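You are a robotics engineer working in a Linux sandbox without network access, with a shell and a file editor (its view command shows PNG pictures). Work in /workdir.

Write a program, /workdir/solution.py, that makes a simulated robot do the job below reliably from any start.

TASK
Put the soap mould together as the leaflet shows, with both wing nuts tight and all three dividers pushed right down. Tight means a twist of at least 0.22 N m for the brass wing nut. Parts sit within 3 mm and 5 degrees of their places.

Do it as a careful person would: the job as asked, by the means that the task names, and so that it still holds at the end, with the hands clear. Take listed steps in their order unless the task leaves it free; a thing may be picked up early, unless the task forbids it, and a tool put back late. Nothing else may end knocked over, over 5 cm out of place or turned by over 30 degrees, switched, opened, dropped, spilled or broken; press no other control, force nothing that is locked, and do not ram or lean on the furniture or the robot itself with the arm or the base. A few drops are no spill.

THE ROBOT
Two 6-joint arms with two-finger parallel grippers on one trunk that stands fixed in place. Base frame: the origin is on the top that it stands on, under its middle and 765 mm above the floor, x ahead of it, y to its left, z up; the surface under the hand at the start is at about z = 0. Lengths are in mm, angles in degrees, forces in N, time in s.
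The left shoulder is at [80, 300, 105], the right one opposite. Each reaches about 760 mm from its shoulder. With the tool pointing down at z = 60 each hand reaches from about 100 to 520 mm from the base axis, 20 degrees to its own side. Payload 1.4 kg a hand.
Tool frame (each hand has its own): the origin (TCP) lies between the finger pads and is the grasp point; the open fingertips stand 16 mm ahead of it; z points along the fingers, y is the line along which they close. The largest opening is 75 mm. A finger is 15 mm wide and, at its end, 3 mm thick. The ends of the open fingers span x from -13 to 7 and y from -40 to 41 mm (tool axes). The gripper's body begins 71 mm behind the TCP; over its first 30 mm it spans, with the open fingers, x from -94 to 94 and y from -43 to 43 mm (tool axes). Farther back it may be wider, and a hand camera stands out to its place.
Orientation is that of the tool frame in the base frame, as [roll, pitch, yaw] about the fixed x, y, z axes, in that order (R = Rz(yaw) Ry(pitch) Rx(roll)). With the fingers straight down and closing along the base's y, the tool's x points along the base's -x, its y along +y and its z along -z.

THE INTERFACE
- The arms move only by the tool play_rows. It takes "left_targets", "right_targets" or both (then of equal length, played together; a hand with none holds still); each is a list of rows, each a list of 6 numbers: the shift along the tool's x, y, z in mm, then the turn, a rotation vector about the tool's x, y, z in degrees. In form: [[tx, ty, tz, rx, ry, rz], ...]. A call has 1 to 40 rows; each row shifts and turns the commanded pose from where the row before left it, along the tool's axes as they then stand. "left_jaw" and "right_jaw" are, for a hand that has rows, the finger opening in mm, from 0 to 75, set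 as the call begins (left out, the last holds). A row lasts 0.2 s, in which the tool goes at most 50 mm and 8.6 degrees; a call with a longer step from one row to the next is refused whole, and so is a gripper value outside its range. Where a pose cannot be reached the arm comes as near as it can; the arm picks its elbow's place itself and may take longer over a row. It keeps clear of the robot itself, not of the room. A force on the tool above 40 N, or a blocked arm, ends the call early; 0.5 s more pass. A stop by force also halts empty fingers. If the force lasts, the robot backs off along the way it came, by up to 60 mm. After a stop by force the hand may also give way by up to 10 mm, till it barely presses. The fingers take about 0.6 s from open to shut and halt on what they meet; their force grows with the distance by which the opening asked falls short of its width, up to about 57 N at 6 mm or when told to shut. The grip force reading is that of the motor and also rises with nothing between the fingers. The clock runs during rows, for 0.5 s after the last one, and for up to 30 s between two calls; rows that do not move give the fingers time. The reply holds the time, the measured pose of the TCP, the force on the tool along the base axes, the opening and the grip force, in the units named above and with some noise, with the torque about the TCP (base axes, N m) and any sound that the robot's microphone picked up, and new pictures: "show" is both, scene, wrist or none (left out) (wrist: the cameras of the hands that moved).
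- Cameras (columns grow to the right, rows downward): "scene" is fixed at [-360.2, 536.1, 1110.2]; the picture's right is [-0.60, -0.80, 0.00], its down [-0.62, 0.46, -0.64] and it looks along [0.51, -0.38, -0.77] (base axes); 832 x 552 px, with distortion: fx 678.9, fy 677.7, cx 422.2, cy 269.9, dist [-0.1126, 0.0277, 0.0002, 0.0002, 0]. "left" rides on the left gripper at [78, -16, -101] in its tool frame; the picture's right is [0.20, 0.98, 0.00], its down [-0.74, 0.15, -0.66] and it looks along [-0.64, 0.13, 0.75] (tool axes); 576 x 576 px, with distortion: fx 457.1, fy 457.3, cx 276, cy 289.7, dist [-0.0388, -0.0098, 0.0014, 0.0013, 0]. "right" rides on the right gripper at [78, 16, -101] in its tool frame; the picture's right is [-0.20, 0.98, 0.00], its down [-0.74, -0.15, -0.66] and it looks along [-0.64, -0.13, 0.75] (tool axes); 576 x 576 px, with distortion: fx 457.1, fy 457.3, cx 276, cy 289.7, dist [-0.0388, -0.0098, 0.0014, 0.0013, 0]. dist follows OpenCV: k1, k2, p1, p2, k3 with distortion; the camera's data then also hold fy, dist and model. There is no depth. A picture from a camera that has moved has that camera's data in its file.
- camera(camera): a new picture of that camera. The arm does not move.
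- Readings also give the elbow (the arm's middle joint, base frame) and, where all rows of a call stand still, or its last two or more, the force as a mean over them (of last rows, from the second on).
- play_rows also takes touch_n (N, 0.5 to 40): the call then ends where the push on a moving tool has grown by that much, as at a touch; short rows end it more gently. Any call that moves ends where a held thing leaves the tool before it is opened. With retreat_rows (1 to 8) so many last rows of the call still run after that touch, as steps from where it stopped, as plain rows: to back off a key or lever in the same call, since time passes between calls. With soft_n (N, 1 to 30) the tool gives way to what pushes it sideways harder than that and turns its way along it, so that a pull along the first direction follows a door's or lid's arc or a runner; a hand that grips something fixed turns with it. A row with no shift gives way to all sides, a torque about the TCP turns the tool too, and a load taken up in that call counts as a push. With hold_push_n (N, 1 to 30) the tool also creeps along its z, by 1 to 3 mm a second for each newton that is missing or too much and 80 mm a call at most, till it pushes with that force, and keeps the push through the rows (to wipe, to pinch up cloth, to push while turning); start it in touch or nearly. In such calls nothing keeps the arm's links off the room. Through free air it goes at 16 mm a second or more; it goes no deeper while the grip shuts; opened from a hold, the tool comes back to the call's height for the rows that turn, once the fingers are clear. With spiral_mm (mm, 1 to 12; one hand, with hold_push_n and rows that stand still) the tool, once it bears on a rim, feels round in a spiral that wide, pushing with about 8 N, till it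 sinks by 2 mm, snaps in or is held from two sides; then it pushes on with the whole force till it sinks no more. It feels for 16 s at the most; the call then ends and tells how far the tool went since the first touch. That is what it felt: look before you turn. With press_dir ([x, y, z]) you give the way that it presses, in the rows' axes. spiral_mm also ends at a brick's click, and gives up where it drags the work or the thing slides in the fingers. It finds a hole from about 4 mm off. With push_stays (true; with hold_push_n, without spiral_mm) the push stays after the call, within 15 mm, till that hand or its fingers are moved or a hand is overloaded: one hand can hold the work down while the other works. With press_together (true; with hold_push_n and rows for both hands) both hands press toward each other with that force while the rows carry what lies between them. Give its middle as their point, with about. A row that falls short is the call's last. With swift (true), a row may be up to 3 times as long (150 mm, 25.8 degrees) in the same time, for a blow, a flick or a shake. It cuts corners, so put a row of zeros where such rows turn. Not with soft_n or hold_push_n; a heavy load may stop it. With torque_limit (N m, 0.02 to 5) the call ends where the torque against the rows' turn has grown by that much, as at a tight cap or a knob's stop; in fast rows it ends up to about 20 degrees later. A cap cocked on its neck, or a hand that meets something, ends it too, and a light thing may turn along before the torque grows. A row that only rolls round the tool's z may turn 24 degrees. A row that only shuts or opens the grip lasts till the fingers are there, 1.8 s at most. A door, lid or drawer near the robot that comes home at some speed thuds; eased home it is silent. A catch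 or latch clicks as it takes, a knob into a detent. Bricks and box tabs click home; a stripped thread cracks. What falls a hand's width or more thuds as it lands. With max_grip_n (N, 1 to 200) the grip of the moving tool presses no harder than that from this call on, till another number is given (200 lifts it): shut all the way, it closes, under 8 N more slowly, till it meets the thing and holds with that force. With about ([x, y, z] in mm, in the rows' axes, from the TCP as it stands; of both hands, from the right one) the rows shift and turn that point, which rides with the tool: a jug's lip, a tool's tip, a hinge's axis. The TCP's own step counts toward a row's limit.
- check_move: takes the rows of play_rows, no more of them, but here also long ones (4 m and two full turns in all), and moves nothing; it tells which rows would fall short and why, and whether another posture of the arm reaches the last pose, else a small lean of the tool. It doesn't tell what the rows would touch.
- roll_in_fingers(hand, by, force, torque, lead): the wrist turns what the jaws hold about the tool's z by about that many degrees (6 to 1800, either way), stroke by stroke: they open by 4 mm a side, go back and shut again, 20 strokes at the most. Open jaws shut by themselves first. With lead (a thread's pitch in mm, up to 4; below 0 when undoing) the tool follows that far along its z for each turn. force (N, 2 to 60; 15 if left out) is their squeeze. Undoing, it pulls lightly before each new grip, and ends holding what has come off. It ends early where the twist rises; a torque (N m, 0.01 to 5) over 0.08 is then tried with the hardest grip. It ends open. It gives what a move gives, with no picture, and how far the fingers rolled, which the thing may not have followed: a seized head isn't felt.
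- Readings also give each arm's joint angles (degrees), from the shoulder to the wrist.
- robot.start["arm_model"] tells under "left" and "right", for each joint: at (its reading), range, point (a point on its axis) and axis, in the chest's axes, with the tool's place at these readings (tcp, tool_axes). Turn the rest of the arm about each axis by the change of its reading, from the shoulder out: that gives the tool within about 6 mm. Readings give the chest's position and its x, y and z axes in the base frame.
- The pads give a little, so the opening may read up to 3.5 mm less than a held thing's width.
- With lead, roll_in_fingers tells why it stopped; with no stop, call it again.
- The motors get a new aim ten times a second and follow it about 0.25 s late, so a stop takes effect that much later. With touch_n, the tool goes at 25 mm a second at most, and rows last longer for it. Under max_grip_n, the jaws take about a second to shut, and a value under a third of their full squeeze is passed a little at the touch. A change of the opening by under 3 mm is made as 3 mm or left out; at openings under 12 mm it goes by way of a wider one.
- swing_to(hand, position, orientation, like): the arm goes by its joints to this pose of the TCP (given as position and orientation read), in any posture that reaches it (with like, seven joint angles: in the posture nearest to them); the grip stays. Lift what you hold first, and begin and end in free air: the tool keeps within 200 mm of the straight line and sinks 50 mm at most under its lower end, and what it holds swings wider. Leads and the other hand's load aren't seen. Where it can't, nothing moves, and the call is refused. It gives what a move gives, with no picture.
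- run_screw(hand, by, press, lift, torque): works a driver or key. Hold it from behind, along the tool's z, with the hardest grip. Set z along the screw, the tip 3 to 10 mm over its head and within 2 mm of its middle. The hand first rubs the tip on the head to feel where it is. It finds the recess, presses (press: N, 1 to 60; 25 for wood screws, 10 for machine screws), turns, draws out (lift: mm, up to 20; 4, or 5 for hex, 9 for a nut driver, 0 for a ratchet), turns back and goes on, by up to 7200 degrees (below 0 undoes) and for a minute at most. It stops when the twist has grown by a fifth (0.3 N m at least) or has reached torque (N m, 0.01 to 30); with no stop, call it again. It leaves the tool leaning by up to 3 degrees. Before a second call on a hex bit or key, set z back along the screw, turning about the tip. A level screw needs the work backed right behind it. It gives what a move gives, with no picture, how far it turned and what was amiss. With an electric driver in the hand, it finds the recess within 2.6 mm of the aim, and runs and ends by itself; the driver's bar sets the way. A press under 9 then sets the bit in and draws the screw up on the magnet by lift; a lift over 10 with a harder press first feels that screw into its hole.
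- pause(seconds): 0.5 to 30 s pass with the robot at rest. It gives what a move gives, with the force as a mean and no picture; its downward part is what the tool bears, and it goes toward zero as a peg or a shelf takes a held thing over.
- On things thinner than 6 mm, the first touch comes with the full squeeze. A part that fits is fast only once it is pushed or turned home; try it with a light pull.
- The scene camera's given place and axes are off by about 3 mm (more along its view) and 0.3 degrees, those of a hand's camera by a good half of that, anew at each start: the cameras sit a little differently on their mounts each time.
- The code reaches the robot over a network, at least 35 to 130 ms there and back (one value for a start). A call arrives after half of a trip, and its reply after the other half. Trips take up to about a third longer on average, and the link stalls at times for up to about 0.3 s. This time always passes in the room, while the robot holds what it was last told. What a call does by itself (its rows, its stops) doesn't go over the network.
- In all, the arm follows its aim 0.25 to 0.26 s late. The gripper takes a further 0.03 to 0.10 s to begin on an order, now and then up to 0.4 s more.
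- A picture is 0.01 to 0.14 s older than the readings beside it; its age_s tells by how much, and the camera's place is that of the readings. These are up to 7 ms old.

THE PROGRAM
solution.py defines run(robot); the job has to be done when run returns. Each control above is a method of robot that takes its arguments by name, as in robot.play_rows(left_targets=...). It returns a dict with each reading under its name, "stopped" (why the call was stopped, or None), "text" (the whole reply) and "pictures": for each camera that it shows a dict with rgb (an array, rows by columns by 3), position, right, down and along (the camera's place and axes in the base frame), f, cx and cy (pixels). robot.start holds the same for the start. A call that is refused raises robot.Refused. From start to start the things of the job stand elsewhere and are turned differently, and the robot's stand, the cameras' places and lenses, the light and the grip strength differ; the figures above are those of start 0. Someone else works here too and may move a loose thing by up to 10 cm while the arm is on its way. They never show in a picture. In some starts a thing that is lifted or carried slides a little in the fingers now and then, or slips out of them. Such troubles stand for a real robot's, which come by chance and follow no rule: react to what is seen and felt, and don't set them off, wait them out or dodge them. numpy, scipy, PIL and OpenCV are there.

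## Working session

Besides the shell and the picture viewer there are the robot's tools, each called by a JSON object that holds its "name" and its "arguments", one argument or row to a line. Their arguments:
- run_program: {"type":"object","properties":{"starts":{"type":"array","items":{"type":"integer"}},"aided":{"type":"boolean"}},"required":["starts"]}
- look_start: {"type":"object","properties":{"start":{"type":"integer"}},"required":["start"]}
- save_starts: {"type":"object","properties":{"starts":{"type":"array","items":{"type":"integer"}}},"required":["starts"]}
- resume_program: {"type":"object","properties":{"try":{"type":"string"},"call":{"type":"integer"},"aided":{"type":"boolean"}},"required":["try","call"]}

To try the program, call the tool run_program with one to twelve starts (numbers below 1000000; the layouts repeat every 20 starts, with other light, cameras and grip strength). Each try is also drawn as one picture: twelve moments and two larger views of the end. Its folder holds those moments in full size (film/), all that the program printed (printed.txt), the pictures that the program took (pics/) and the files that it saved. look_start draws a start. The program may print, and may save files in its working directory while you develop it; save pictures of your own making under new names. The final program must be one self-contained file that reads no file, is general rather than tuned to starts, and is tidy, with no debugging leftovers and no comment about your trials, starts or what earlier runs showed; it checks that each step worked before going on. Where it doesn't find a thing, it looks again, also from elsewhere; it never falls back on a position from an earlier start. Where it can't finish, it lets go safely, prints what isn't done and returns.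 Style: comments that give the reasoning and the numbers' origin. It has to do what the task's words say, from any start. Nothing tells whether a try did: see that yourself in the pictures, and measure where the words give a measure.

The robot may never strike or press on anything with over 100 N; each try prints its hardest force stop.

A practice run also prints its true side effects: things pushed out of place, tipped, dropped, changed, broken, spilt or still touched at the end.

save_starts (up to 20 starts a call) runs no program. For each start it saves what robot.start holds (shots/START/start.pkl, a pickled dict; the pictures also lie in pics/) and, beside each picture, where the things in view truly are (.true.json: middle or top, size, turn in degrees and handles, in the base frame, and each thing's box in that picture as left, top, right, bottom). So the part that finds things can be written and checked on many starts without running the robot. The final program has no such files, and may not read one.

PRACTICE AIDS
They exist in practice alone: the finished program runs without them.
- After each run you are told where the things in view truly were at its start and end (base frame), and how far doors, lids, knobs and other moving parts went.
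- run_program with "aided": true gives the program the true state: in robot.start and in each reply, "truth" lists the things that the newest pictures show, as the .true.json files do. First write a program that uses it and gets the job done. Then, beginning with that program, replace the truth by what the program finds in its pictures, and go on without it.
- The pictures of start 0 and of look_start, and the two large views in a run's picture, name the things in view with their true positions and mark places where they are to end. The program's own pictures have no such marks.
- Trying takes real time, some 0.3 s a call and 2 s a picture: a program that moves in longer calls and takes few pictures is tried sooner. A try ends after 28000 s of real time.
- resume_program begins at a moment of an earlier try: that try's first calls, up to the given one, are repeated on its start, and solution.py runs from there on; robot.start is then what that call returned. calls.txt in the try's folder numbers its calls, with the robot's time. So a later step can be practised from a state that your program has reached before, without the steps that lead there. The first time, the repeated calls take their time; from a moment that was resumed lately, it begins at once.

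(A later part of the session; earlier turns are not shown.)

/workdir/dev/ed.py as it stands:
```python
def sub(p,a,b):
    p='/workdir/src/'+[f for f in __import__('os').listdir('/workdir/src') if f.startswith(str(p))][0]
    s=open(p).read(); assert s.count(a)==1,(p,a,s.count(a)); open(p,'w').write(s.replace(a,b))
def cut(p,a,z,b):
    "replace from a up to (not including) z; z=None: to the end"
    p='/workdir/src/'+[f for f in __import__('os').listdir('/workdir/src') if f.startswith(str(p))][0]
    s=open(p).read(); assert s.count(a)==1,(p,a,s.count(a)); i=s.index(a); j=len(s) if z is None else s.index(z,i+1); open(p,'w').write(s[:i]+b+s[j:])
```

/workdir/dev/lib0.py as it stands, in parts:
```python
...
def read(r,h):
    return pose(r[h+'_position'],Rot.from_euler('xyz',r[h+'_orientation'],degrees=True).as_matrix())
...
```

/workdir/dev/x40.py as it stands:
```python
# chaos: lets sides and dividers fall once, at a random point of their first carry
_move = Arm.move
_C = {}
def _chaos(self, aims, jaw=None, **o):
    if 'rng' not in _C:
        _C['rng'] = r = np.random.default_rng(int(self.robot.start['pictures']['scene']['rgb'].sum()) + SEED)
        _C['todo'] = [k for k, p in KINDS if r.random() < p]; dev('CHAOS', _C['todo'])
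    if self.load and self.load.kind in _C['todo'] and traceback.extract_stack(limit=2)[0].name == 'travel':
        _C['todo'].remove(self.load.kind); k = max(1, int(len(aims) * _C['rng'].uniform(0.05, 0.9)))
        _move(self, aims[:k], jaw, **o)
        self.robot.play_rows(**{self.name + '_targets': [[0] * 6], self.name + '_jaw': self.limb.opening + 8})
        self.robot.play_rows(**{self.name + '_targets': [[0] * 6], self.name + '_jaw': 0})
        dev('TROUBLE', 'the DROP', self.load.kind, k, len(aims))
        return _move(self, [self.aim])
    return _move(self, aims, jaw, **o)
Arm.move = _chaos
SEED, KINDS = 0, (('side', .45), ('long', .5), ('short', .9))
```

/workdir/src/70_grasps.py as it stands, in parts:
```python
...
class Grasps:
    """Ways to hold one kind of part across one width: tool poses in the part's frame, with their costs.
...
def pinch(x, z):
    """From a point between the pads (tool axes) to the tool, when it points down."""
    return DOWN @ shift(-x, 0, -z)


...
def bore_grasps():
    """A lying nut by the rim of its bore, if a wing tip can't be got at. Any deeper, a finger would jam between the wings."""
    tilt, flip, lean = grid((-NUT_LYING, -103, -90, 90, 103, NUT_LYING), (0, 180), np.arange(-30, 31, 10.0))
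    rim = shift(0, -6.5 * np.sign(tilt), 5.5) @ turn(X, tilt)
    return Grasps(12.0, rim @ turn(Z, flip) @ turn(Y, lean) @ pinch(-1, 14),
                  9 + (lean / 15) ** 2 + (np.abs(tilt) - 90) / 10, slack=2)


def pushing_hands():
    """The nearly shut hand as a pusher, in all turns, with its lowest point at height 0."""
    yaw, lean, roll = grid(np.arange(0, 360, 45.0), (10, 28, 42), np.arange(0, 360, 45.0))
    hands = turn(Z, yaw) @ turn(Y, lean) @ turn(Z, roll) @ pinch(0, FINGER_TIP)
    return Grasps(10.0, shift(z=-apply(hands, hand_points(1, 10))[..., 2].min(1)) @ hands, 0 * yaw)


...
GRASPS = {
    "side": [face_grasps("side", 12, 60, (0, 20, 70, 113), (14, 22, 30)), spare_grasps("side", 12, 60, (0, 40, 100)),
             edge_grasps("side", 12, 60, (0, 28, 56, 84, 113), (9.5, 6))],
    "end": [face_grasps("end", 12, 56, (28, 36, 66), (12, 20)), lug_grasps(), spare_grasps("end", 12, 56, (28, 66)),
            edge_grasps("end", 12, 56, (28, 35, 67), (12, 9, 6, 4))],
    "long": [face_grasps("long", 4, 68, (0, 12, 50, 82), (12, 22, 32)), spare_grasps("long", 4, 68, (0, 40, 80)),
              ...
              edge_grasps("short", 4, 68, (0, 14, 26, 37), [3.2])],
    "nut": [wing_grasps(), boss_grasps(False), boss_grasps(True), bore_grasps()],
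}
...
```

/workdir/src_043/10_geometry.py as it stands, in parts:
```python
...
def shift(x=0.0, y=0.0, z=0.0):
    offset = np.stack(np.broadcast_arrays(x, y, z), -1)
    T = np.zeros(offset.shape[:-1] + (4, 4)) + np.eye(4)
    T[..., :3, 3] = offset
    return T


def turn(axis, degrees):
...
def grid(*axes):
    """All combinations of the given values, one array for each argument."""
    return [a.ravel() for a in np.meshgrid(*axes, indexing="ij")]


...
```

```bash
cd /workdir && (python3 dev/mj.py end "range(0,80)" > /tmp/mj_end.txt & python3 dev/mj.py nut "range(0,50)" > /tmp/mj_nut.txt; wait; grep -hE "FAIL|TOTAL" /tmp/mj_{end,nut}.txt | cut -c1-160); sed -n '/^class Hunt/,$p' src/50_world.py
```

```text
TOTAL end 80 80 288s
5 FAIL (313,50,31 t0) push (316,76,31 t0) cinf w45
8 FAIL (314,206,9 t90) push (296,205,9 t90) cinf w45
13 FAIL (231,200,29 t90) cinf w45
15 FAIL (285,172,31 t0) cinf w45
18 FAIL (277,109,30 t85) push (277,127,29 t90) push (279,143,29 t90) cinf w45
19 FAIL (210,253,14 t135) push (200,241,15 t66) push (192,237,11 t0) push (191,236,11 t0) push (195,234,12 t6) push (191,218,11 t0) push (191,217,11 t0) push
20 FAIL (290,-64,28 t120) cinf w45
33 FAIL (261,56,31 t0) cinf w45
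37 FAIL (267,-145,9 t90) push (240,-141,9 t90) push (231,-139,9 t90) push (228,-136,9 t90) push (214,-132,9 t90) push (214,-132,9 t90) push (213,-132,9 t90) pus
45 FAIL (284,-69,28 t120) cinf w45
49 FAIL (207,-24,28 t120) cinf w45
TOTAL nut 39 50 304s
class Hunt:
    """Finds a body, with what rides on it, whose pose isn't known.

    In one picture, wood grain and parallel edges can pass for a part; in two from different sides they don't.
    """

    def __init__(self, world, body):
        self.world, self.body = world, body
        self.group = [b for b in world.bodies if b.rides_on(body)]
        self.others = [b for b in world.known() if b not in self.group]
        self.views, self.poses = [], []

    def guess(self, view, turns, places, spacing, count):
        """The most promising distinct poses among all turns (poses) shifted to all places (n x 3).

        For speed, the outline and the colours of each turn are moved about as they are.
        """
        camera, middle, scores = view.camera.pose(), places.mean(0), []
        moves = ((places - middle) @ camera[:3, :3]).astype(np.float32)[:, None]
        for T in turns:
            self.body.place(None, shift(*middle) @ T, np.zeros(6))
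            c = Contour(view, camera, self.group, self.group, anywhere=True)
            i = np.arange(len(c.points))[::len(c.points) // 110 + 1]
            points = c.points[i].astype(np.float32) + moves
            pixels = view.project(points)
            found = view.shows(pixels, points[..., 2]) * (agreement(*view.match(pixels, c.bins[i]), 2.0) - CHANCE)
            skin, colours = (a[::len(a) // 110 + 1] for a in skin_in_sight(camera, self.group, self.group))
            scores.append(found @ c.weights[i] / max(c.weights[i].sum(), 1e-9)
                          + 0.7 * view.colour_match(skin.astype(np.float32) + moves, colours).mean(1))
        order = np.argsort(-np.ravel(scores))[:3000]
        poses, chosen = shift(*places[order % len(places)].T) @ turns[order // len(places)], []
        corners = self.body.shape.corners[::5]
        while len(poses) and len(chosen) < count:
            chosen.append(poses[0])
            poses = poses[norm(apply(poses, corners) - apply(poses[0], corners), axis=-1).max(1) > spacing]
        return chosen

    def fit(self, view):
        """Fits the body alone to a picture. Returns a score, the weight of edges in view, and whether it fits."""
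        estimate, body, screens = self.world.estimate, self.body, self.group + self.others
        own = np.zeros_like(estimate.spread)
        own[body.slots, body.slots] = estimate.spread[body.slots, body.slots]
        fit = Fit(estimate, view, self.group, screens, own)
        fit.search(self.group, 300)
        fit.polish()
        estimate.spread[body.slots, body.slots] = fit.spread()[body.slots, body.slots]
        body.loosen(sigmas(1.2, 1.2, 0.5, 0.5))     # by that much the cameras of two pictures may disagree
        shown, share = np.transpose(list(fit.verdict().values()))
        shown, share = shown.sum(), shown @ share / max(shown.sum(), 1e-9)
        match = view.colour_match(*skin_in_sight(view.camera.pose(), self.group, screens))
        colour = match.sum() / max(np.count_nonzero(match), 1)
        return (shown * (share - World.FITS + 0.7 * colour) - 0.25 * fit.z @ fit.z, shown,
                share > World.FITS + 0.05 and colour > -0.2)

    def choose(self, view, poses, sigma, pivot=None):
        """Leaves the body at that pose which, fitted to one picture, does best. Returns whether it fits."""
        results = []
        for T in poses:
            self.body.place(None, T, sigma, pivot)
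            results.append((*self.fit(view), self.body.pose()))
        _, shown, fits, T = max(results, key=lambda result: result[0])
        self.body.place(None, T, sigma, pivot)
        return fits and shown > World.ENOUGH

    def brass_spots(self, view):
        """Middles of the brass patches that no known nut explains, taken to lie 15 mm up."""
        camera, height = view.camera.pose(), 15.0
        mask = ((view.classes()[COLOURS.index("brass")] > 0) & np.isinf(view.blocked)).astype(np.uint8)
        for body in self.others:
            points = apply(inverse(camera) @ body.pose(), body.shape.corners)
            if body.kind == "nut" and points[:, 2].min() > 20:
                outline = cv2.convexHull(view.project(points).astype(np.int32))
                cv2.fillConvexPoly(mask, outline, 0)
                cv2.polylines(mask, [outline], True, 0, 7)
        # Glints split a patch, so pieces within about 10 mm are joined.
        pixel = (camera[2, 3] - height) / view.focal[0] * 1.2
        size = int(10 / pixel) | 1
        count, labels = cv2.connectedComponents(cv2.dilate(mask, np.ones((size, size), np.uint8)))
        found = []
        for k in range(1, count):
            v, u = np.nonzero(mask * (labels == k))
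            ray = camera[:3, :3] @ np.r_[((u.mean(), v.mean()) - view.centre) / view.focal, 1]
            depth = (height - camera[2, 3]) / min(ray[2], -1e-3)
            found.append((len(u) * (depth / view.focal[0]) ** 2, camera[:3, 3] + depth * ray))
        # A nut shows 200 to 700 mm^2, of which glints and shade may take most.
        return [place for area, place in found if 40 < area < 1600 and -50 < place[0] < 560 and abs(place[1]) < 620]

    def resting_guesses(self, view, near):
        """Poses in which the body may rest: a nut at the brass patches, all else as far off as it can have got."""
        shape, nut = self.body.shape, self.body.kind == "nut"
        centres, offsets = [near], np.arange(-120, 121, 6.0)
        if nut:
            spots = sorted(self.brass_spots(view), key=lambda spot: norm(spot - near))
            centres, offsets = spots[:1] + centres * bool(not spots or norm(spots[0] - near) > 12), offsets[14:27] / 2.4
        ground = Terrain(self.others)
        ground.widened[0] = cv2.medianBlur(ground.heights.clip(0, 255).astype(np.uint8), 31)
        x, y = grid(offsets, offsets)
        poses = []
        for centre, tilts in itertools.product(centres, RESTS.get(self.body.kind, [[0]])):
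            yaw, tilt = grid(np.arange(0, 360, min(8 / shape.radius / RAD, 15)), tilts)
            turns = turn(Z, yaw) @ turn(X, tilt) @ shift(*-shape.middle)
            turns = shift(z=-apply(turns, shape.corners)[..., 2].min(1)) @ turns
            places = np.c_[centre[0] + x, centre[1] + y, 0 * x][np.hypot(x, y) < 1.1 * offsets[-1]]
            places[:, 2] = ground.under(places)
            poses += self.guess(view, turns, places, 6 if nut else 12, 6)
        return poses

    def seated_guesses(self, near):
        """Poses in those free seats of the mould that are near."""
        kind, base = self.body.kind, self.world.base
        taken = [b.seat for b in self.others if b.kind == kind]
        seats = seats_of(kind) if kind in RESTS and base.known else []
        poses = [T for number, turns in enumerate(seats) if number not in taken for T in base.pose() @ turns[:9]]
        return [T for T in poses if norm(T[:2, 3] - near[:2]) < 40]

    def frozen(self, name, picture, scale):
        """A view in which the edges of known things don't count, with those edges and how well each shows."""
        view = self.world.view(name, picture, scale)
        view.camera = Still(view.camera)
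        c = Contour(view, view.camera.pose(), self.others, self.others)
        if self.body.kind != "nut":
            for pixel in c.pixels:
                cv2.circle(view.blocked, tuple(map(int, pixel + 0.5)), 2, 0.0, -1)
        return view, c.points, c.weights * (agreement(*view.match(c.pixels, c.bins), 1.5) - World.FITS)

    def add(self, name, picture, near):
        """Takes in one more picture and leaves the body at the likeliest pose.

        Returns how many more pictures bear that pose out than speak against it.
        """
        body, results = self.body, []
        # The guesses lie some 3 pixels apart in the coarse picture.
        coarse = self.frozen(name, picture, 1.0 if name == "scene" else 0.6 if body.kind == "nut" else 0.36)[0]
        self.views.insert(0, self.frozen(name, picture, 1.0 if name == "scene" else 0.75))
        angle = min(4 / body.shape.radius / RAD, 9)
        for T in self.poses + self.seated_guesses(near) + self.resting_guesses(coarse, near):
            body.place(None, T, sigmas(3, 4, 1.5 * angle, angle) if body.kind in RESTS else sigmas(6, 0.3, 0.05, 2.5))
            if body.kind in RESTS:
                body.loosen((0, 0, 0, 9, 0, 0), T @ shift(*body.shape.middle))
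            self.fit(coarse)
            total, votes = 0.0, 0
            for view, edges, showing in self.views:
                score, shown, fits = self.fit(view)
                # Known edges that it would hide must not show.
                total += score - showing.sum() + showing[Screen(view.camera.pose(), self.group).visible(edges)].sum()
                votes += (shown > World.ENOUGH) * (1 if fits else -1)
            amiss = max(abs(self.world.sinking(body)) - 4, 0)
            results.append((total - amiss, votes * (amiss < 4), body.pose()))
        results.sort(key=lambda result: -result[0])
        # Turned over, a part differs only by its notches, which the next picture may show better.
        self.poses = [T for _, _, T in results[:5]]
        self.poses += [self.poses[0] @ body.shape.turned_over(axis) for axis in (X, Y) if body.kind in RESTS]
        body.place(None, self.poses[0], sigmas(2, 1.5, angle / 2, angle / 2) if body.kind in RESTS else sigmas(3, 0.3, 0.05, 1))
        dev("  find?", body.kind, near, body.middle(), tilt_of(body.pose()), results[0][1], np.array([r[0] for r in results[:5]]))  # dev
        return int(results[0][1])
```

```bash
cd /workdir && python3 - <<'E'
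exec(open('dev/ed.py').read())
sub(70,'def pushing_hands','''def skew_grasps():
    """A standing nut by its boss where walls keep the hand askew to the wings; the shutting fingers turn it."""
    yaw, flip, lean = grid((-35, -18, 18, 35), (0, 180), np.arange(-36, 37, 12.0))
    return Grasps(17.6, shift(z=7) @ turn(Z, yaw + flip) @ turn(Y, lean) @ pinch(-1, 12), 8 + np.abs(yaw) / 6, slack=2)


def pushing_hands''')
sub(70,'bore_grasps()],','bore_grasps(), skew_grasps()],')
E
python3 dev/mj.py nut "[5,15,19,33]" & python3 dev/mjv.py nut:5,8,13,15,18,19,20,33,37,49; wait
```

```text
5 FAIL (313,50,31 t0) push (316,76,31 t0) cinf w45
15 FAIL (285,172,31 t0) cinf w45
19 FAIL (210,253,14 t135) push (200,241,15 t66) push (192,237,11 t0) push (191,236,11 t0) push (195,234,12 t6) push (191,218,11 t0) push (191,217,11 t0) push
33 FAIL (261,56,31 t0) cinf w45
TOTAL nut 0 4 55s
```

View /workdir/v/a.png

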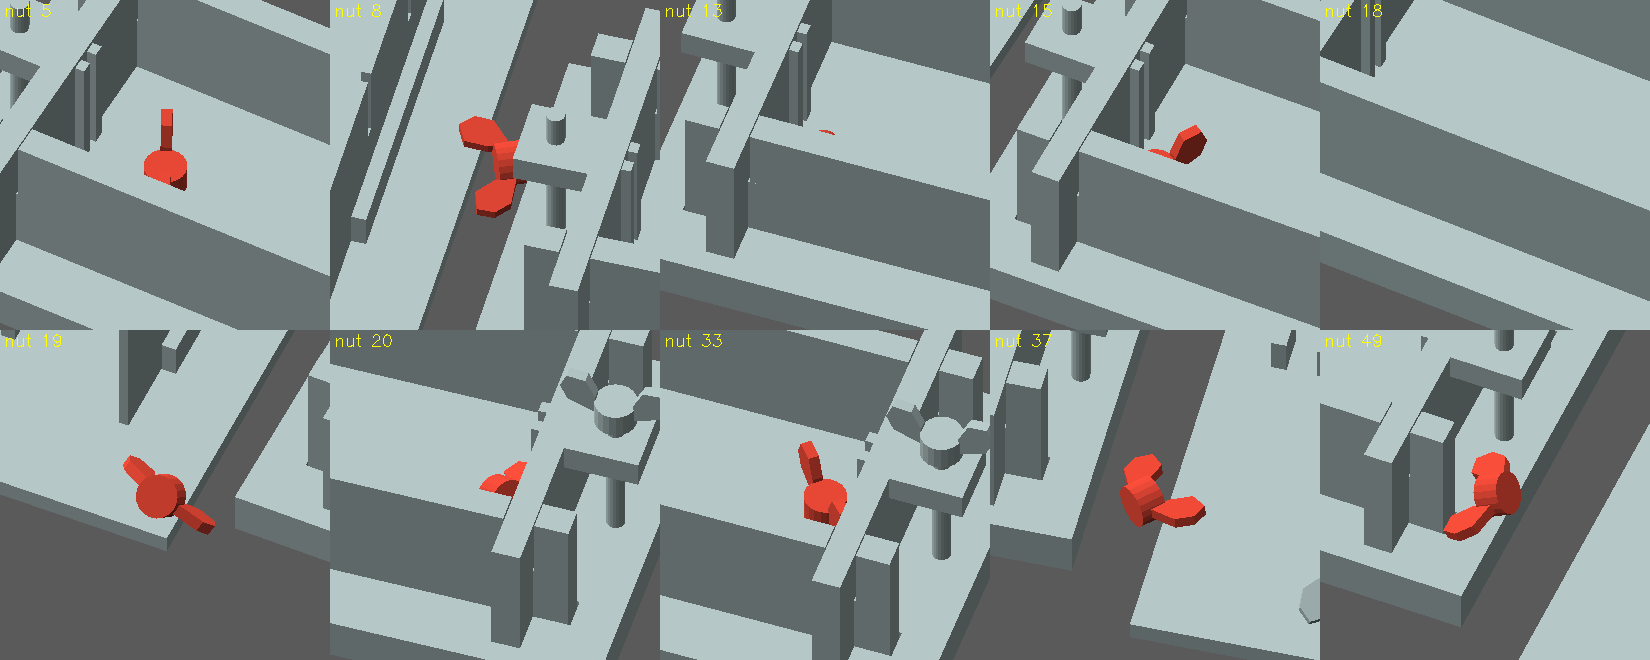

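```bash
cd /workdir && python3 - <<'E'
exec(open('dev/ed.py').read())
cut(70,'def skew_grasps','def pushing_hands','''def one_wing_grasps():
    """A nut by the faces of one wing: that takes least room, as where it has fallen into the mould."""
    wing, flip, lean = grid((0, 180), (0, 180), np.arange(-30, 181, 15.0))
    return Grasps(4.5, turn(Z, wing) @ shift(16, 0, 16) @ turn(Y, lean) @ turn(Z, flip) @ pinch(-1, 12), 9 + 0 * lean, "nut")


''')
sub(70,'skew_grasps()],','one_wing_grasps()],')
E
python3 dev/mj.py nut "[5,15,19]" & python3 dev/mj.py nut "[33,49,37]"; wait; python3 -c "
exec(open('dev/env.py').read())
for k,v in GRASPS.items(): print(k,[len(g.poses) for g in v])"
```

```text
5 ok (313,50,31 t0) c11 w4
15 FAIL (285,172,31 t0) cinf w45
33 FAIL (261,56,31 t0) cinf w45
49 FAIL (207,-24,28 t120) cinf w45
19 ok (210,253,14 t135) push (200,241,15 t66) push (192,237,11 t0) c12 w4
TOTAL nut 2 3 18s
37 FAIL (267,-145,9 t90) push (240,-141,9 t90) push (231,-139,9 t90) push (228,-136,9 t90) push (214,-132,9 t90) push (214,-132,9 t90) push (213,-132,9 t90) push
TOTAL nut 0 3 31s
side [506, 58, 1032]
end [260, 314, 50, 1282]
long [518, 60, 540]
short [790, 56, 420]
nut [384, 28, 28, 84, 44]
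```

```bash
cd /workdir && python3 - <<'E'
exec(open('dev/ed.py').read())
sub(70,'9 + 0 * lean, "nut")','20 + 0 * lean, "nut")')
sub(70,'"""A nut by the faces of one wing: that takes least room, as where it has fallen into the mould."""','"""A last resort: a nut by the faces of one wing. That takes least room, as where it has fallen into the mould."""')
E
sed -i "s/^SEED, KINDS = .*/SEED, KINDS = 0, (('end', .6), ('short', .35), ('nut', .25))/" dev/x40.py
(OPENBLAS_NUM_THREADS=1 python3 dev/fake.py 6,9 2>&1 | tail -8 | cut -c1-200) & (OPENBLAS_NUM_THREADS=1 python3 dev/fake.py 14 drop end 55 150 2>&1 | tail -8| cut -c1-200); wait; python3 dev/build.py dev dev/x40.py; tail -3 solution.py; cat dev/build.py
```

```text
121 TROUBLE the end slipped from the fingers
335 tight 0.02 (np.float64(108.99999999999991), np.float64(0.4479166666666572)) [289. 106.   0.   0.   0.  86.]
433 tight 0.02 (np.float64(54.000000000000284), np.float64(0.6736111111111001)) [289. 106.   0.   0.   0.  86.]
The mould is together.
14 calls 630 open []  Lsi12 Lsi12 Len30 Ren30 Ren56 Len30 Rnu45 Lnu45 Llo4 Rsh4 Lsh4 Rsh4 33s
343 tight 0.02 (np.float64(94.0), np.float64(0.46527777777777146)) [251.  83.   0.   0.   0.  97.]
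459 tight 0.02 (np.float64(29.000000000000167), np.float64(0.30902777777777146)) [251.  83.   0.   0.   0.  97.]
The mould is together.
6 calls 624 open []  Lsi12 Lsi12 Ren30 Ren30 Len30 Lnu45 Rnu45 Rnu45 Lnu18 Llo4 Rsh4 Rsh4 36s
279 tight 0.02 (np.float64(108.99999999999989), np.float64(0.5868055555555429)) [252. 104.   0.   0.   0.  87.]
415 tight 0.02 (np.float64(49.00000000000003), np.float64(0.3784722222222143)) [252. 104.   0.   0.   0.  87.]
The mould is together.
9 calls 609 open []  Lsi12 Lsi12 Len30 Ren30 Len30 Lnu45 Lnu45 Lnu45 Llo4 Rsh4 Lsh4 Rsh4 38s
3021 lines
    return _move(self, aims, jaw, **o)
Arm.move = _chaos
SEED, KINDS = 0, (('end', .6), ('short', .35), ('nut', .25))
# build.py final | dev [state.pkl] [experiment.py]
import sys,glob,base64,re
src=''.join(open(f).read() for f in sorted(glob.glob('/workdir/src/*.py')))
if sys.argv[1]=='final':
    src=''.join(l for l in src.splitlines(True) if not l.rstrip().endswith('# dev'))
else:
    state=[a for a in sys.argv[2:] if a.endswith('.pkl')]
    src+='\nRESUME = %r\n'%(base64.b64encode(open(state[0],'rb').read()).decode() if state else '')+open('/workdir/dev/hooks.py').read()
    for a in sys.argv[2:]:
        if a.endswith('.py'): src+='\n'+open(a).read()
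compile(src,'solution.py','exec')
open('/workdir/solution.py','w').write(src);print(len(src.splitlines()),'lines')
```

```bash
cd /workdir && grep -l "end slipped" runs/0*/log.txt; cat dev/sm.sh
```

```text
runs/018_start6/log.txt
runs/022_start3/log.txt
runs/029_start19/log.txt
runs/034_start20/log.txt
runs/034_start22/log.txt
runs/036_start35/log.txt
runs/040_start58/log.txt
runs/042_start61/log.txt
runs/042_start65/log.txt
runs/042_start70/log.txt
runs/042_start76/log.txt
# sm.sh RUNPREFIX: one line of events per try
for d in $(ls -d /workdir/runs/$1_start* | sort -t_ -k2.6 -n); do echo -n "${d##*_start}: "; python3 - $d <<'PY'
import sys,re
o=[]
for l in open(sys.argv[1]+'/log.txt'):
    w=l.split()
    if len(w)<3: continue
    if w[2]=='carry': o.append(' '+w[4][0].upper()+w[3][:2]+str(round(float(w[5]))))
    elif w[2]=='gripped' and o[-1:] and 'nu' in ''.join(o[-3:]): o.append('w%.0f/%.0f'%(float(w[9]),float(w[11])))
    elif w[2]=='held': o.append('' if w[4]=='True' else '>' if w[5]=='True' else '_')
    elif w[2]=='seated': o.append('.'+(w[-1] if w[-1]!='0' else ''))
    elif w[2]=='tight': o.append('T'+w[3][2:])
    elif w[2]=='measured': o.append('P' if w[5]=='True' else 'p')
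    elif w[2]=='squared': o.append('Q')
    elif w[2]=='push': o.append(' PUSH@'+w[0])
    elif w[2]=='TROUBLE': o.append(' [%s %s]'%(w[0],' '.join(w[4:10])))
    elif w[2]=='KEY' and 'leant' in l or w[2]=='STOPPED' and 'torque' not in l: o.append(' {%s %s}'%(w[0],l[l.find(':')+1:].strip()[:50]))
    elif w[2]=='MOVED': o.append(' (%s moved %s)'%(w[0],l.split('[')[0].split()[-1]))
    elif 'Traceback' in l: o.append(' CRASH')
    elif w[2]=='END': o.append(' %s %s'%(w[1],w[4]))
print(''.join(o)[:900])
PY
done
```

{"name": "run_program", "arguments": {
  "starts": [61,65,70,76,82,83,86,87,89,91,93,94],
  "aided": true
}}

```text
start 61: the program ran to its end; ended at 1127 s after 782 calls; force stops 1, the hardest at 43 N; side effects: none; picture: runs/043_start61/film.png
truly, at the start (base frame, mm): soap mould base middle [318.0, 54.0, 46.0], turned -90.0 degrees; soap mould side middle [357.0, 398.0, 38.0], turned -1.0 degrees; soap mould end middle [387.0, -165.0, 36.0], turned -90.0 degrees; short soap divider middle [286.0, -305.0, 42.0], turned 0.0 degrees; soap mould side middle [356.0, 328.0, 38.0], turned -1.0 degrees; soap mould end middle [387.0, -235.0, 36.0], turned -90.0 degrees; short soap divider middle [411.0, -305.0, 42.0], turned 0.0 degrees; long soap divider middle [356.0, 258.0, 42.0], turned -1.0 degrees; brass wing nut middle [226.0, -175.0, 17.0], turned -88.0 degrees; brass wing nut middle [218.0, -264.0, 17.0], turned 167.0 degrees; left soap mould parts board middle [356.0, 328.0, 12.0], turned -91.0 degrees; right soap mould parts board middle [347.0, -227.0, 12.0], turned -90.0 degrees; soap mould leaflet middle [593.0, 45.0, 133.0], turned -90.0 degrees
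truly, at the end (base frame, mm): soap mould base middle [320.0, 55.0, 46.0], turned -91.0 degrees; soap mould side middle [269.0, 55.0, 46.0], turned -91.0 degrees; soap mould end middle [322.0, 167.0, 48.0], turned 89.0 degrees; short soap divider middle [319.0, 23.0, 54.0], turned -1.0 degrees; soap mould side middle [371.0, 54.0, 46.0], turned -91.0 degrees; soap mould end middle [318.0, -58.0, 48.0], turned -91.0 degrees; short soap divider middle [321.0, 86.0, 54.0], turned -1.0 degrees; long soap divider middle [320.0, 55.0, 54.0], turned -91.0 degrees; brass wing nut middle [322.0, 177.0, 87.0], turned -21.0 degrees; left soap mould parts board middle [356.0, 328.0, 12.0], turned -91.0 degrees; right soap mould parts board middle [347.0, -227.0, 12.0], turned -90.0 degrees; soap mould leaflet middle [593.0, 45.0, 133.0], turned -90.0 degrees
The mould is together.

start 65: the program ran to its end; ended at 999 s after 673 calls; force stops 0; side effects: none; picture: runs/043_start65/film.png
truly, at the start (base frame, mm): soap mould base middle [309.0, -4.0, 46.0], turned -98.0 degrees; soap mould side middle [426.0, 327.0, 38.0], turned -9.0 degrees; soap mould end middle [347.0, -230.0, 36.0], turned -98.0 degrees; short soap divider middle [229.0, -354.0, 42.0], turned -8.0 degrees; soap mould side middle [415.0, 258.0, 38.0], turned -9.0 degrees; soap mould end middle [337.0, -300.0, 36.0], turned -98.0 degrees; short soap divider middle [352.0, -372.0, 42.0], turned -8.0 degrees; long soap divider middle [403.0, 189.0, 42.0], turned -9.0 degrees; brass wing nut middle [171.0, -197.0, 17.0], turned -159.0 degrees; brass wing nut middle [195.0, -275.0, 17.0], turned -117.0 degrees; left soap mould parts board middle [415.0, 258.0, 12.0], turned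 -99.0 degrees; right soap mould parts board middle [299.0, -286.0, 12.0], turned -98.0 degrees; soap mould leaflet middle [606.0, -58.0, 133.0], turned -98.0 degrees
truly, at the end (base frame, mm): soap mould base middle [311.0, -5.0, 46.0], turned -99.0 degrees; soap mould side middle [261.0, 3.0, 46.0], turned -99.0 degrees; soap mould end middle [295.0, -116.0, 48.0], turned -99.0 degrees; short soap divider middle [307.0, -35.0, 54.0], turned 171.0 degrees; soap mould side middle [362.0, -13.0, 46.0], turned -99.0 degrees; soap mould end middle [328.0, 106.0, 48.0], turned 81.0 degrees; short soap divider middle [316.0, 26.0, 54.0], turned -8.0 degrees; long soap divider middle [312.0, -5.0, 54.0], turned -99.0 degrees; brass wing nut middle [293.0, -125.0, 87.0], turned 21.0 degrees; brass wing nut middle [330.0, 116.0, 87.0], turned 82.0 degrees; left soap mould parts board middle [415.0, 258.0, 12.0], turned -99.0 degrees; right soap mould parts board middle [298.0, -286.0, 12.0], turned -98.0 degrees; soap mould leaflet middle [606.0, -58.0, 133.0], turned -98.0 degrees
The mould is together.

start 70: the program ran to its end; ended at 978 s after 679 calls; force stops 0; side effects: none; picture: runs/043_start70/film.png
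truly, at the start (base frame, mm): soap mould base middle [310.0, 70.0, 46.0], turned -85.0 degrees; soap mould side middle [357.0, 430.0, 38.0], turned 2.0 degrees; soap mould end middle [395.0, -136.0, 36.0], turned -85.0 degrees; short soap divider middle [308.0, -284.0, 42.0], turned 5.0 degrees; soap mould side middle [360.0, 360.0, 38.0], turned 2.0 degrees; soap mould end middle [401.0, -206.0, 36.0], turned -85.0 degrees; short soap divider middle [432.0, -273.0, 42.0], turned 5.0 degrees; long soap divider middle [362.0, 290.0, 42.0], turned 2.0 degrees; brass wing nut middle [206.0, -144.0, 9.0], turned 34.0 degrees; left soap mould parts board middle [360.0, 360.0, 12.0], turned -88.0 degrees; right soap mould parts board middle [361.0, -201.0, 12.0], turned -85.0 degrees; soap mould leaflet middle [610.0, 89.0, 133.0], turned -87.0 degrees
truly, at the end (base frame, mm): soap mould base middle [315.0, 68.0, 46.0], turned -87.0 degrees; soap mould side middle [366.0, 70.0, 46.0], turned -87.0 degrees; soap mould end middle [308.0, 179.0, 48.0], turned 93.0 degrees; short soap divider middle [317.0, 36.0, 54.0], turned 4.0 degrees; soap mould side middle [264.0, 64.0, 46.0], turned -87.0 degrees; soap mould end middle [321.0, -45.0, 48.0], turned -87.0 degrees; short soap divider middle [313.0, 98.0, 54.0], turned 3.0 degrees; long soap divider middle [315.0, 67.0, 54.0], turned -86.0 degrees; brass wing nut middle [308.0, 189.0, 87.0], turned -107.0 degrees; brass wing nut middle [322.0, -54.0, 87.0], turned -14.0 degrees; left soap mould parts board middle [360.0, 360.0, 12.0], turned -88.0 degrees; right soap mould parts board middle [360.0, -200.0, 12.0], turned -85.0 degrees; soap mould leaflet middle [610.0, 89.0, 133.0], turned -87.0 degrees
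The mould is together.

start 76: the program ran to its end; ended at 1105 s after 739 calls; force stops 0; side effects: none; picture: runs/043_start76/film.png
truly, at the start (base frame, mm): soap mould base middle [267.0, 91.0, 46.0], turned -90.0 degrees; soap mould side middle [319.0, 433.0, 38.0], turned 0.0 degrees; soap mould end middle [337.0, -126.0, 36.0], turned -90.0 degrees; short soap divider middle [237.0, -266.0, 42.0], turned 0.0 degrees; soap mould side middle [318.0, 363.0, 38.0], turned 0.0 degrees; soap mould end middle [337.0, -196.0, 36.0], turned -90.0 degrees; short soap divider middle [362.0, -266.0, 42.0], turned 0.0 degrees; long soap divider middle [318.0, 293.0, 42.0], turned 0.0 degrees; brass wing nut middle [191.0, -98.0, 17.0], turned -100.0 degrees; brass wing nut middle [224.0, -175.0, 17.0], turned -99.0 degrees; left soap mould parts board middle [318.0, 363.0, 12.0], turned -90.0 degrees; right soap mould parts board middle [297.0, -188.0, 12.0], turned -90.0 degrees; soap mould leaflet middle [556.0, 81.0, 133.0], turned -89.0 degrees
truly, at the end (base frame, mm): soap mould base middle [269.0, 93.0, 46.0], turned -91.0 degrees; soap mould side middle [320.0, 92.0, 46.0], turned -91.0 degrees; soap mould end middle [268.0, -20.0, 48.0], turned -91.0 degrees; short soap divider middle [269.0, 61.0, 54.0], turned 179.0 degrees; soap mould side middle [218.0, 93.0, 46.0], turned -91.0 degrees; soap mould end middle [270.0, 205.0, 48.0], turned 89.0 degrees; short soap divider middle [270.0, 123.0, 54.0], turned -1.0 degrees; long soap divider middle [269.0, 92.0, 54.0], turned -90.0 degrees; brass wing nut middle [271.0, 215.0, 87.0], turned -116.0 degrees; brass wing nut middle [268.0, -29.0, 87.0], turned 15.0 degrees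; left soap mould parts board middle [318.0, 363.0, 12.0], turned -90.0 degrees; right soap mould parts board middle [297.0, -188.0, 12.0], turned -90.0 degrees; soap mould leaflet middle [556.0, 81.0, 133.0], turned -89.0 degrees
The mould is together.

start 82: the program ran to its end; ended at 1770 s after 843 calls; force stops 0; side effects: none; picture: runs/043_start82/film.png
truly, at the start (base frame, mm): soap mould base middle [308.0, 56.0, 46.0], turned -90.0 degrees; soap mould side middle [336.0, 406.0, 38.0], turned 0.0 degrees; soap mould end middle [373.0, -152.0, 36.0], turned -87.0 degrees; short soap divider middle [282.0, -297.0, 42.0], turned 3.0 degrees; soap mould side middle [336.0, 336.0, 38.0], turned 0.0 degrees; soap mould end middle [378.0, -222.0, 36.0], turned -87.0 degrees; short soap divider middle [407.0, -290.0, 42.0], turned 3.0 degrees; long soap divider middle [337.0, 266.0, 42.0], turned 0.0 degrees; brass wing nut middle [212.0, -254.0, 17.0], turned -36.0 degrees; left soap mould parts board middle [336.0, 336.0, 12.0], turned -90.0 degrees; right soap mould parts board middle [337.0, -216.0, 12.0], turned -87.0 degrees; soap mould leaflet middle [578.0, 57.0, 133.0], turned -89.0 degrees
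truly, at the end (base frame, mm): soap mould base middle [308.0, 56.0, 46.0], turned -90.0 degrees; soap mould side middle [355.0, 57.0, 46.0], turned -90.0 degrees; soap mould end middle [373.0, -152.0, 36.0], turned -87.0 degrees; short soap divider middle [282.0, -297.0, 42.0], turned 3.0 degrees; soap mould side middle [139.0, 4.0, 30.0], turned 80.0 degrees; soap mould end middle [299.0, -53.0, 70.0], turned -101.0 degrees; short soap divider middle [407.0, -290.0, 42.0], turned 3.0 degrees; long soap divider middle [337.0, 266.0, 42.0], turned 0.0 degrees; brass wing nut middle [238.0, -157.0, 20.0], turned -87.0 degrees; brass wing nut middle [214.0, -255.0, 17.0], turned -36.0 degrees; left soap mould parts board middle [336.0, 336.0, 12.0], turned -90.0 degrees; right soap mould parts board middle [337.0, -216.0, 12.0], turned -87.0 degrees; soap mould leaflet middle [578.0, 57.0, 133.0], turned -89.0 degrees
Giving up: the side can't be fitted.
Not done: side 2, end 1, end 2, nut 1, nut 2, long 1, short 2, short 1.

start 83: the program ran to its end; ended at 1005 s after 672 calls; force stops 0; side effects: none; picture: runs/043_start83/film.png
truly, at the start (base frame, mm): soap mould base middle [266.0, 25.0, 46.0], turned -90.0 degrees; soap mould side middle [302.0, 372.0, 38.0], turned 1.0 degrees; soap mould end middle [335.0, -170.0, 36.0], turned -85.0 degrees; short soap divider middle [224.0, -333.0, 42.0], turned 0.0 degrees; soap mould side middle [304.0, 302.0, 38.0], turned 1.0 degrees; soap mould end middle [324.0, -264.0, 36.0], turned -90.0 degrees; short soap divider middle [349.0, -334.0, 42.0], turned 0.0 degrees; long soap divider middle [305.0, 232.0, 42.0], turned 1.0 degrees; brass wing nut middle [178.0, -157.0, 17.0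], turned 118.0 degrees; brass wing nut middle [209.0, -283.0, 17.0], turned -95.0 degrees; left soap mould parts board middle [303.0, 302.0, 12.0], turned -89.0 degrees; right soap mould parts board middle [285.0, -255.0, 12.0], turned -90.0 degrees; soap mould leaflet middle [549.0, 27.0, 133.0], turned -88.0 degrees
truly, at the end (base frame, mm): soap mould base middle [269.0, 25.0, 46.0], turned -91.0 degrees; soap mould side middle [320.0, 24.0, 46.0], turned -90.0 degrees; soap mould end middle [268.0, -88.0, 48.0], turned -91.0 degrees; short soap divider middle [269.0, -6.0, 54.0], turned 180.0 degrees; soap mould side middle [218.0, 25.0, 46.0], turned -90.0 degrees; soap mould end middle [269.0, 137.0, 48.0], turned 89.0 degrees; short soap divider middle [269.0, 56.0, 54.0], turned 0.0 degrees; long soap divider middle [269.0, 25.0, 54.0], turned -90.0 degrees; brass wing nut middle [268.0, -97.0, 87.0], turned 146.0 degrees; brass wing nut middle [270.0, 147.0, 87.0], turned -64.0 degrees; left soap mould parts board middle [303.0, 302.0, 12.0], turned -89.0 degrees; right soap mould parts board middle [285.0, -255.0, 12.0], turned -90.0 degrees; soap mould leaflet middle [549.0, 27.0, 133.0], turned -88.0 degrees
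The mould is together.

start 86: the program ran to its end; ended at 842 s after 601 calls; force stops 0; side effects: none; picture: runs/043_start86/film.png
truly, at the start (base frame, mm): soap mould base middle [251.0, 83.0, 46.0], turned -83.0 degrees; soap mould side middle [261.0, 432.0, 38.0], turned 2.0 degrees; soap mould end middle [319.0, -135.0, 36.0], turned -88.0 degrees; short soap divider middle [224.0, -278.0, 42.0], turned 2.0 degrees; soap mould side middle [263.0, 362.0, 38.0], turned 2.0 degrees; soap mould end middle [322.0, -205.0, 36.0], turned -88.0 degrees; short soap divider middle [349.0, -274.0, 42.0], turned 2.0 degrees; long soap divider middle [266.0, 292.0, 42.0], turned 2.0 degrees; brass wing nut middle [151.0, -113.0, 16.0], turned 103.0 degrees; brass wing nut middle [203.0, -198.0, 17.0], turned -62.0 degrees; left soap mould parts board middle [263.0, 362.0, 12.0], turned -88.0 degrees; right soap mould parts board middle [281.0, -198.0, 12.0], turned -88.0 degrees; soap mould leaflet middle [512.0, 90.0, 133.0], turned -87.0 degrees; nativity scene ground middle [257.0, 407.0, -209.0], turned 2.0 degrees
truly, at the end (base frame, mm): soap mould base middle [241.0, 66.0, 46.0], turned -84.0 degrees; soap mould side middle [292.0, 71.0, 46.0], turned -84.0 degrees; soap mould end middle [319.0, -138.0, 34.0], turned -88.0 degrees; short soap divider middle [224.0, -278.0, 42.0], turned 2.0 degrees; soap mould side middle [374.0, 60.0, 30.0], turned -79.0 degrees; soap mould end middle [165.0, -57.0, 22.0], turned 41.0 degrees; short soap divider middle [349.0, -274.0, 42.0], turned 2.0 degrees; long soap divider middle [266.0, 292.0, 42.0], turned 2.0 degrees; brass wing nut middle [150.0, -114.0, 16.0], turned 108.0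 degrees; brass wing nut middle [204.0, -200.0, 17.0], turned -62.0 degrees; left soap mould parts board middle [263.0, 362.0, 12.0], turned -88.0 degrees; right soap mould parts board middle [281.0, -198.0, 12.0], turned -88.0 degrees; soap mould leaflet middle [512.0, 90.0, 133.0], turned -87.0 degrees
Giving up: the side can't be fitted.
Not done: side 2, end 1, end 2, nut 1, nut 2, long 1, short 2, short 1.

start 87: the program ran to its end; ended at 1007 s after 694 calls; force stops 0; side effects: none; picture: runs/043_start87/film.png
truly, at the start (base frame, mm): soap mould base middle [306.0, 66.0, 46.0], turned -93.0 degrees; soap mould side middle [384.0, 412.0, 38.0], turned -5.0 degrees; soap mould end middle [364.0, -157.0, 36.0], turned -93.0 degrees; short soap divider middle [257.0, -290.0, 42.0], turned -3.0 degrees; soap mould side middle [378.0, 342.0, 38.0], turned -5.0 degrees; soap mould end middle [360.0, -226.0, 36.0], turned -93.0 degrees; short soap divider middle [382.0, -297.0, 42.0], turned -3.0 degrees; long soap divider middle [372.0, 272.0, 42.0], turned -5.0 degrees; brass wing nut middle [195.0, -134.0, 16.0], turned 44.0 degrees; brass wing nut middle [213.0, -242.0, 17.0], turned -108.0 degrees; left soap mould parts board middle [378.0, 342.0, 12.0], turned -95.0 degrees; right soap mould parts board middle [321.0, -216.0, 12.0], turned -93.0 degrees; soap mould leaflet middle [594.0, 43.0, 133.0], turned -94.0 degrees; plain gauze panel middle [437.0, -206.0, -305.0], turned -93.0 degrees; plain gauze panel middle [357.0, -201.0, -305.0], turned -93.0 degrees
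truly, at the end (base frame, mm): soap mould base middle [309.0, 66.0, 46.0], turned -94.0 degrees; soap mould side middle [360.0, 63.0, 46.0], turned -94.0 degrees; soap mould end middle [302.0, -46.0, 48.0], turned -94.0 degrees; short soap divider middle [307.0, 34.0, 54.0], turned 176.0 degrees; soap mould side middle [258.0, 69.0, 46.0], turned -94.0 degrees; soap mould end middle [316.0, 178.0, 48.0], turned 86.0 degrees; short soap divider middle [311.0, 97.0, 54.0], turned -4.0 degrees; long soap divider middle [309.0, 66.0, 54.0], turned -94.0 degrees; brass wing nut middle [317.0, 188.0, 87.0], turned -29.0 degrees; left soap mould parts board middle [378.0, 342.0, 12.0], turned -95.0 degrees; right soap mould parts board middle [321.0, -216.0, 12.0], turned -93.0 degrees; soap mould leaflet middle [594.0, 43.0, 133.0], turned -94.0 degrees
The mould is together.

start 89: the program ran to its end; ended at 1281 s after 840 calls; force stops 1, the hardest at 42 N; side effects: none; picture: runs/043_start89/film.png
truly, at the start (base frame, mm): soap mould base middle [252.0, 104.0, 46.0], turned -93.0 degrees; soap mould side middle [298.0, 452.0, 38.0], turned -3.0 degrees; soap mould end middle [312.0, -118.0, 36.0], turned -93.0 degrees; short soap divider middle [205.0, -253.0, 42.0], turned -3.0 degrees; soap mould side middle [295.0, 382.0, 38.0], turned -3.0 degrees; soap mould end middle [309.0, -188.0, 36.0], turned -93.0 degrees; short soap divider middle [330.0, -258.0, 42.0], turned -3.0 degrees; long soap divider middle [292.0, 312.0, 42.0], turned -3.0 degrees; brass wing nut middle [145.0, -70.0, 17.0], turned 160.0 degrees; brass wing nut middle [164.0, -201.0, 17.0], turned -179.0 degrees; left soap mould parts board middle [295.0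, 382.0, 12.0], turned -93.0 degrees; right soap mould parts board middle [269.0, -177.0, 12.0], turned -93.0 degrees; soap mould leaflet middle [522.0, 91.0, 133.0], turned -92.0 degrees
truly, at the end (base frame, mm): soap mould base middle [257.0, 100.0, 46.0], turned -97.0 degrees; soap mould side middle [307.0, 94.0, 46.0], turned -97.0 degrees; soap mould end middle [269.0, 212.0, 48.0], turned 83.0 degrees; short soap divider middle [260.0, 130.0, 54.0], turned 173.0 degrees; soap mould side middle [206.0, 106.0, 46.0], turned -97.0 degrees; soap mould end middle [244.0, -12.0, 48.0], turned -97.0 degrees; short soap divider middle [253.0, 69.0, 54.0], turned -7.0 degrees; long soap divider middle [257.0, 100.0, 54.0], turned -97.0 degrees; brass wing nut middle [271.0, 221.0, 87.0], turned -127.0 degrees; brass wing nut middle [242.0, -21.0, 87.0], turned -28.0 degrees; left soap mould parts board middle [295.0, 382.0, 12.0], turned -93.0 degrees; right soap mould parts board middle [269.0, -177.0, 12.0], turned -93.0 degrees; soap mould leaflet middle [522.0, 91.0, 133.0], turned -92.0 degrees
The mould is together.

start 91: the program ran to its end; ended at 985 s after 674 calls; force stops 0; side effects: none; picture: runs/043_start91/film.png
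truly, at the start (base frame, mm): soap mould base middle [312.0, 69.0, 46.0], turned -98.0 degrees; soap mould side middle [392.0, 411.0, 38.0], turned -8.0 degrees; soap mould end middle [351.0, -158.0, 36.0], turned -98.0 degrees; short soap divider middle [232.0, -282.0, 42.0], turned -8.0 degrees; soap mould side middle [382.0, 342.0, 38.0], turned -8.0 degrees; soap mould end middle [341.0, -227.0, 36.0], turned -98.0 degrees; short soap divider middle [356.0, -299.0, 42.0], turned -8.0 degrees; long soap divider middle [372.0, 272.0, 42.0], turned -8.0 degrees; brass wing nut middle [240.0, -138.0, 17.0], turned 62.0 degrees; brass wing nut middle [207.0, -209.0, 20.0], turned -98.0 degrees; left soap mould parts board middle [381.0, 342.0, 12.0], turned -98.0 degrees; right soap mould parts board middle [302.0, -213.0, 12.0], turned -98.0 degrees; soap mould leaflet middle [580.0, 30.0, 133.0], turned -97.0 degrees
truly, at the end (base frame, mm): soap mould base middle [316.0, 67.0, 46.0], turned -100.0 degrees; soap mould side middle [366.0, 58.0, 46.0], turned -100.0 degrees; soap mould end middle [297.0, -44.0, 48.0], turned -100.0 degrees; short soap divider middle [311.0, 36.0, 54.0], turned 170.0 degrees; soap mould side middle [266.0, 75.0, 46.0], turned -100.0 degrees; soap mould end middle [335.0, 177.0, 48.0], turned 80.0 degrees; short soap divider middle [321.0, 97.0, 54.0], turned -10.0 degrees; long soap divider middle [316.0, 67.0, 54.0], turned -100.0 degrees; brass wing nut middle [337.0, 187.0, 87.0], turned -141.0 degrees; brass wing nut middle [294.0, -53.0, 87.0], turned 178.0 degrees; left soap mould parts board middle [381.0, 342.0, 12.0], turned -98.0 degrees; right soap mould parts board middle [302.0, -213.0, 12.0], turned -98.0 degrees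; soap mould leaflet middle [580.0, 30.0, 133.0], turned -97.0 degrees
The mould is together.

start 93: the program ran to its end; ended at 1082 s after 696 calls; force stops 0; side effects: none; picture: runs/043_start93/film.png
truly, at the start (base frame, mm): soap mould base middle [256.0, 128.0, 46.0], turned -89.0 degrees; soap mould side middle [288.0, 486.0, 38.0], turned 3.0 degrees; soap mould end middle [319.0, -78.0, 36.0], turned -88.0 degrees; short soap divider middle [223.0, -220.0, 42.0], turned 2.0 degrees; soap mould side middle [292.0, 416.0, 38.0], turned 3.0 degrees; soap mould end middle [321.0, -148.0, 36.0], turned -88.0 degrees; short soap divider middle [348.0, -217.0, 42.0], turned 2.0 degrees; long soap divider middle [295.0, 346.0, 42.0], turned 3.0 degrees; brass wing nut middle [171.0, -77.0, 17.0], turned -142.0 degrees; brass wing nut middle [167.0, -161.0, 17.0], turned 43.0 degrees; left soap mould parts board middle [291.0, 416.0, 12.0], turned -87.0 degrees; soap mould leaflet middle [546.0, 148.0, 133.0], turned -86.0 degrees; right soap mould parts board middle [280.0, -141.0, 12.0], turned -88.0 degrees; nativity scene ground middle [271.0, 461.0, -209.0], turned 1.0 degrees
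truly, at the end (base frame, mm): soap mould base middle [256.0, 127.0, 46.0], turned -89.0 degrees; soap mould side middle [205.0, 126.0, 46.0], turned -89.0 degrees; soap mould end middle [255.0, 239.0, 48.0], turned 91.0 degrees; short soap divider middle [257.0, 95.0, 54.0], turned -179.0 degrees; soap mould side middle [307.0, 127.0, 46.0], turned -89.0 degrees; soap mould end middle [258.0, 14.0, 48.0], turned -89.0 degrees; short soap divider middle [256.0, 157.0, 54.0], turned 1.0 degrees; long soap divider middle [256.0, 126.0, 54.0], turned -89.0 degrees; brass wing nut middle [255.0, 249.0, 87.0], turned -29.0 degrees; brass wing nut middle [257.0, 5.0, 87.0], turned 82.0 degrees; left soap mould parts board middle [291.0, 416.0, 12.0], turned -87.0 degrees; soap mould leaflet middle [546.0, 148.0, 133.0], turned -86.0 degrees; right soap mould parts board middle [281.0, -140.0, 12.0], turned -88.0 degrees
The mould is together.

start 94: the program ran to its end; ended at 1206 s after 780 calls; force stops 1, the hardest at 43 N; side effects: none; picture: runs/043_start94/film.png
truly, at the start (base frame, mm): soap mould base middle [289.0, 106.0, 46.0], turned -94.0 degrees; soap mould side middle [384.0, 443.0, 38.0], turned -4.0 degrees; soap mould end middle [349.0, -118.0, 36.0], turned -93.0 degrees; short soap divider middle [241.0, -251.0, 42.0], turned -3.0 degrees; soap mould side middle [379.0, 373.0, 38.0], turned -4.0 degrees; soap mould end middle [345.0, -187.0, 36.0], turned -93.0 degrees; short soap divider middle [366.0, -258.0, 42.0], turned -3.0 degrees; long soap divider middle [374.0, 303.0, 42.0], turned -4.0 degrees; brass wing nut middle [214.0, -107.0, 20.0], turned -93.0 degrees; left soap mould parts board middle [379.0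, 373.0, 12.0], turned -94.0 degrees; right soap mould parts board middle [305.0, -177.0, 12.0], turned -93.0 degrees; soap mould leaflet middle [599.0, 77.0, 133.0], turned -93.0 degrees
truly, at the end (base frame, mm): soap mould base middle [289.0, 105.0, 46.0], turned -95.0 degrees; soap mould side middle [340.0, 100.0, 46.0], turned -95.0 degrees; soap mould end middle [279.0, -7.0, 48.0], turned -95.0 degrees; short soap divider middle [286.0, 74.0, 54.0], turned 175.0 degrees; soap mould side middle [238.0, 109.0, 46.0], turned -95.0 degrees; soap mould end middle [299.0, 217.0, 48.0], turned 85.0 degrees; short soap divider middle [292.0, 136.0, 54.0], turned 175.0 degrees; long soap divider middle [289.0, 104.0, 54.0], turned -95.0 degrees; brass wing nut middle [300.0, 226.0, 87.0], turned -73.0 degrees; left soap mould parts board middle [379.0, 373.0, 12.0], turned -94.0 degrees; right soap mould parts board middle [305.0, -177.0, 12.0], turned -93.0 degrees; soap mould leaflet middle [599.0, 77.0, 133.0], turned -93.0 degrees
The mould is together.
```

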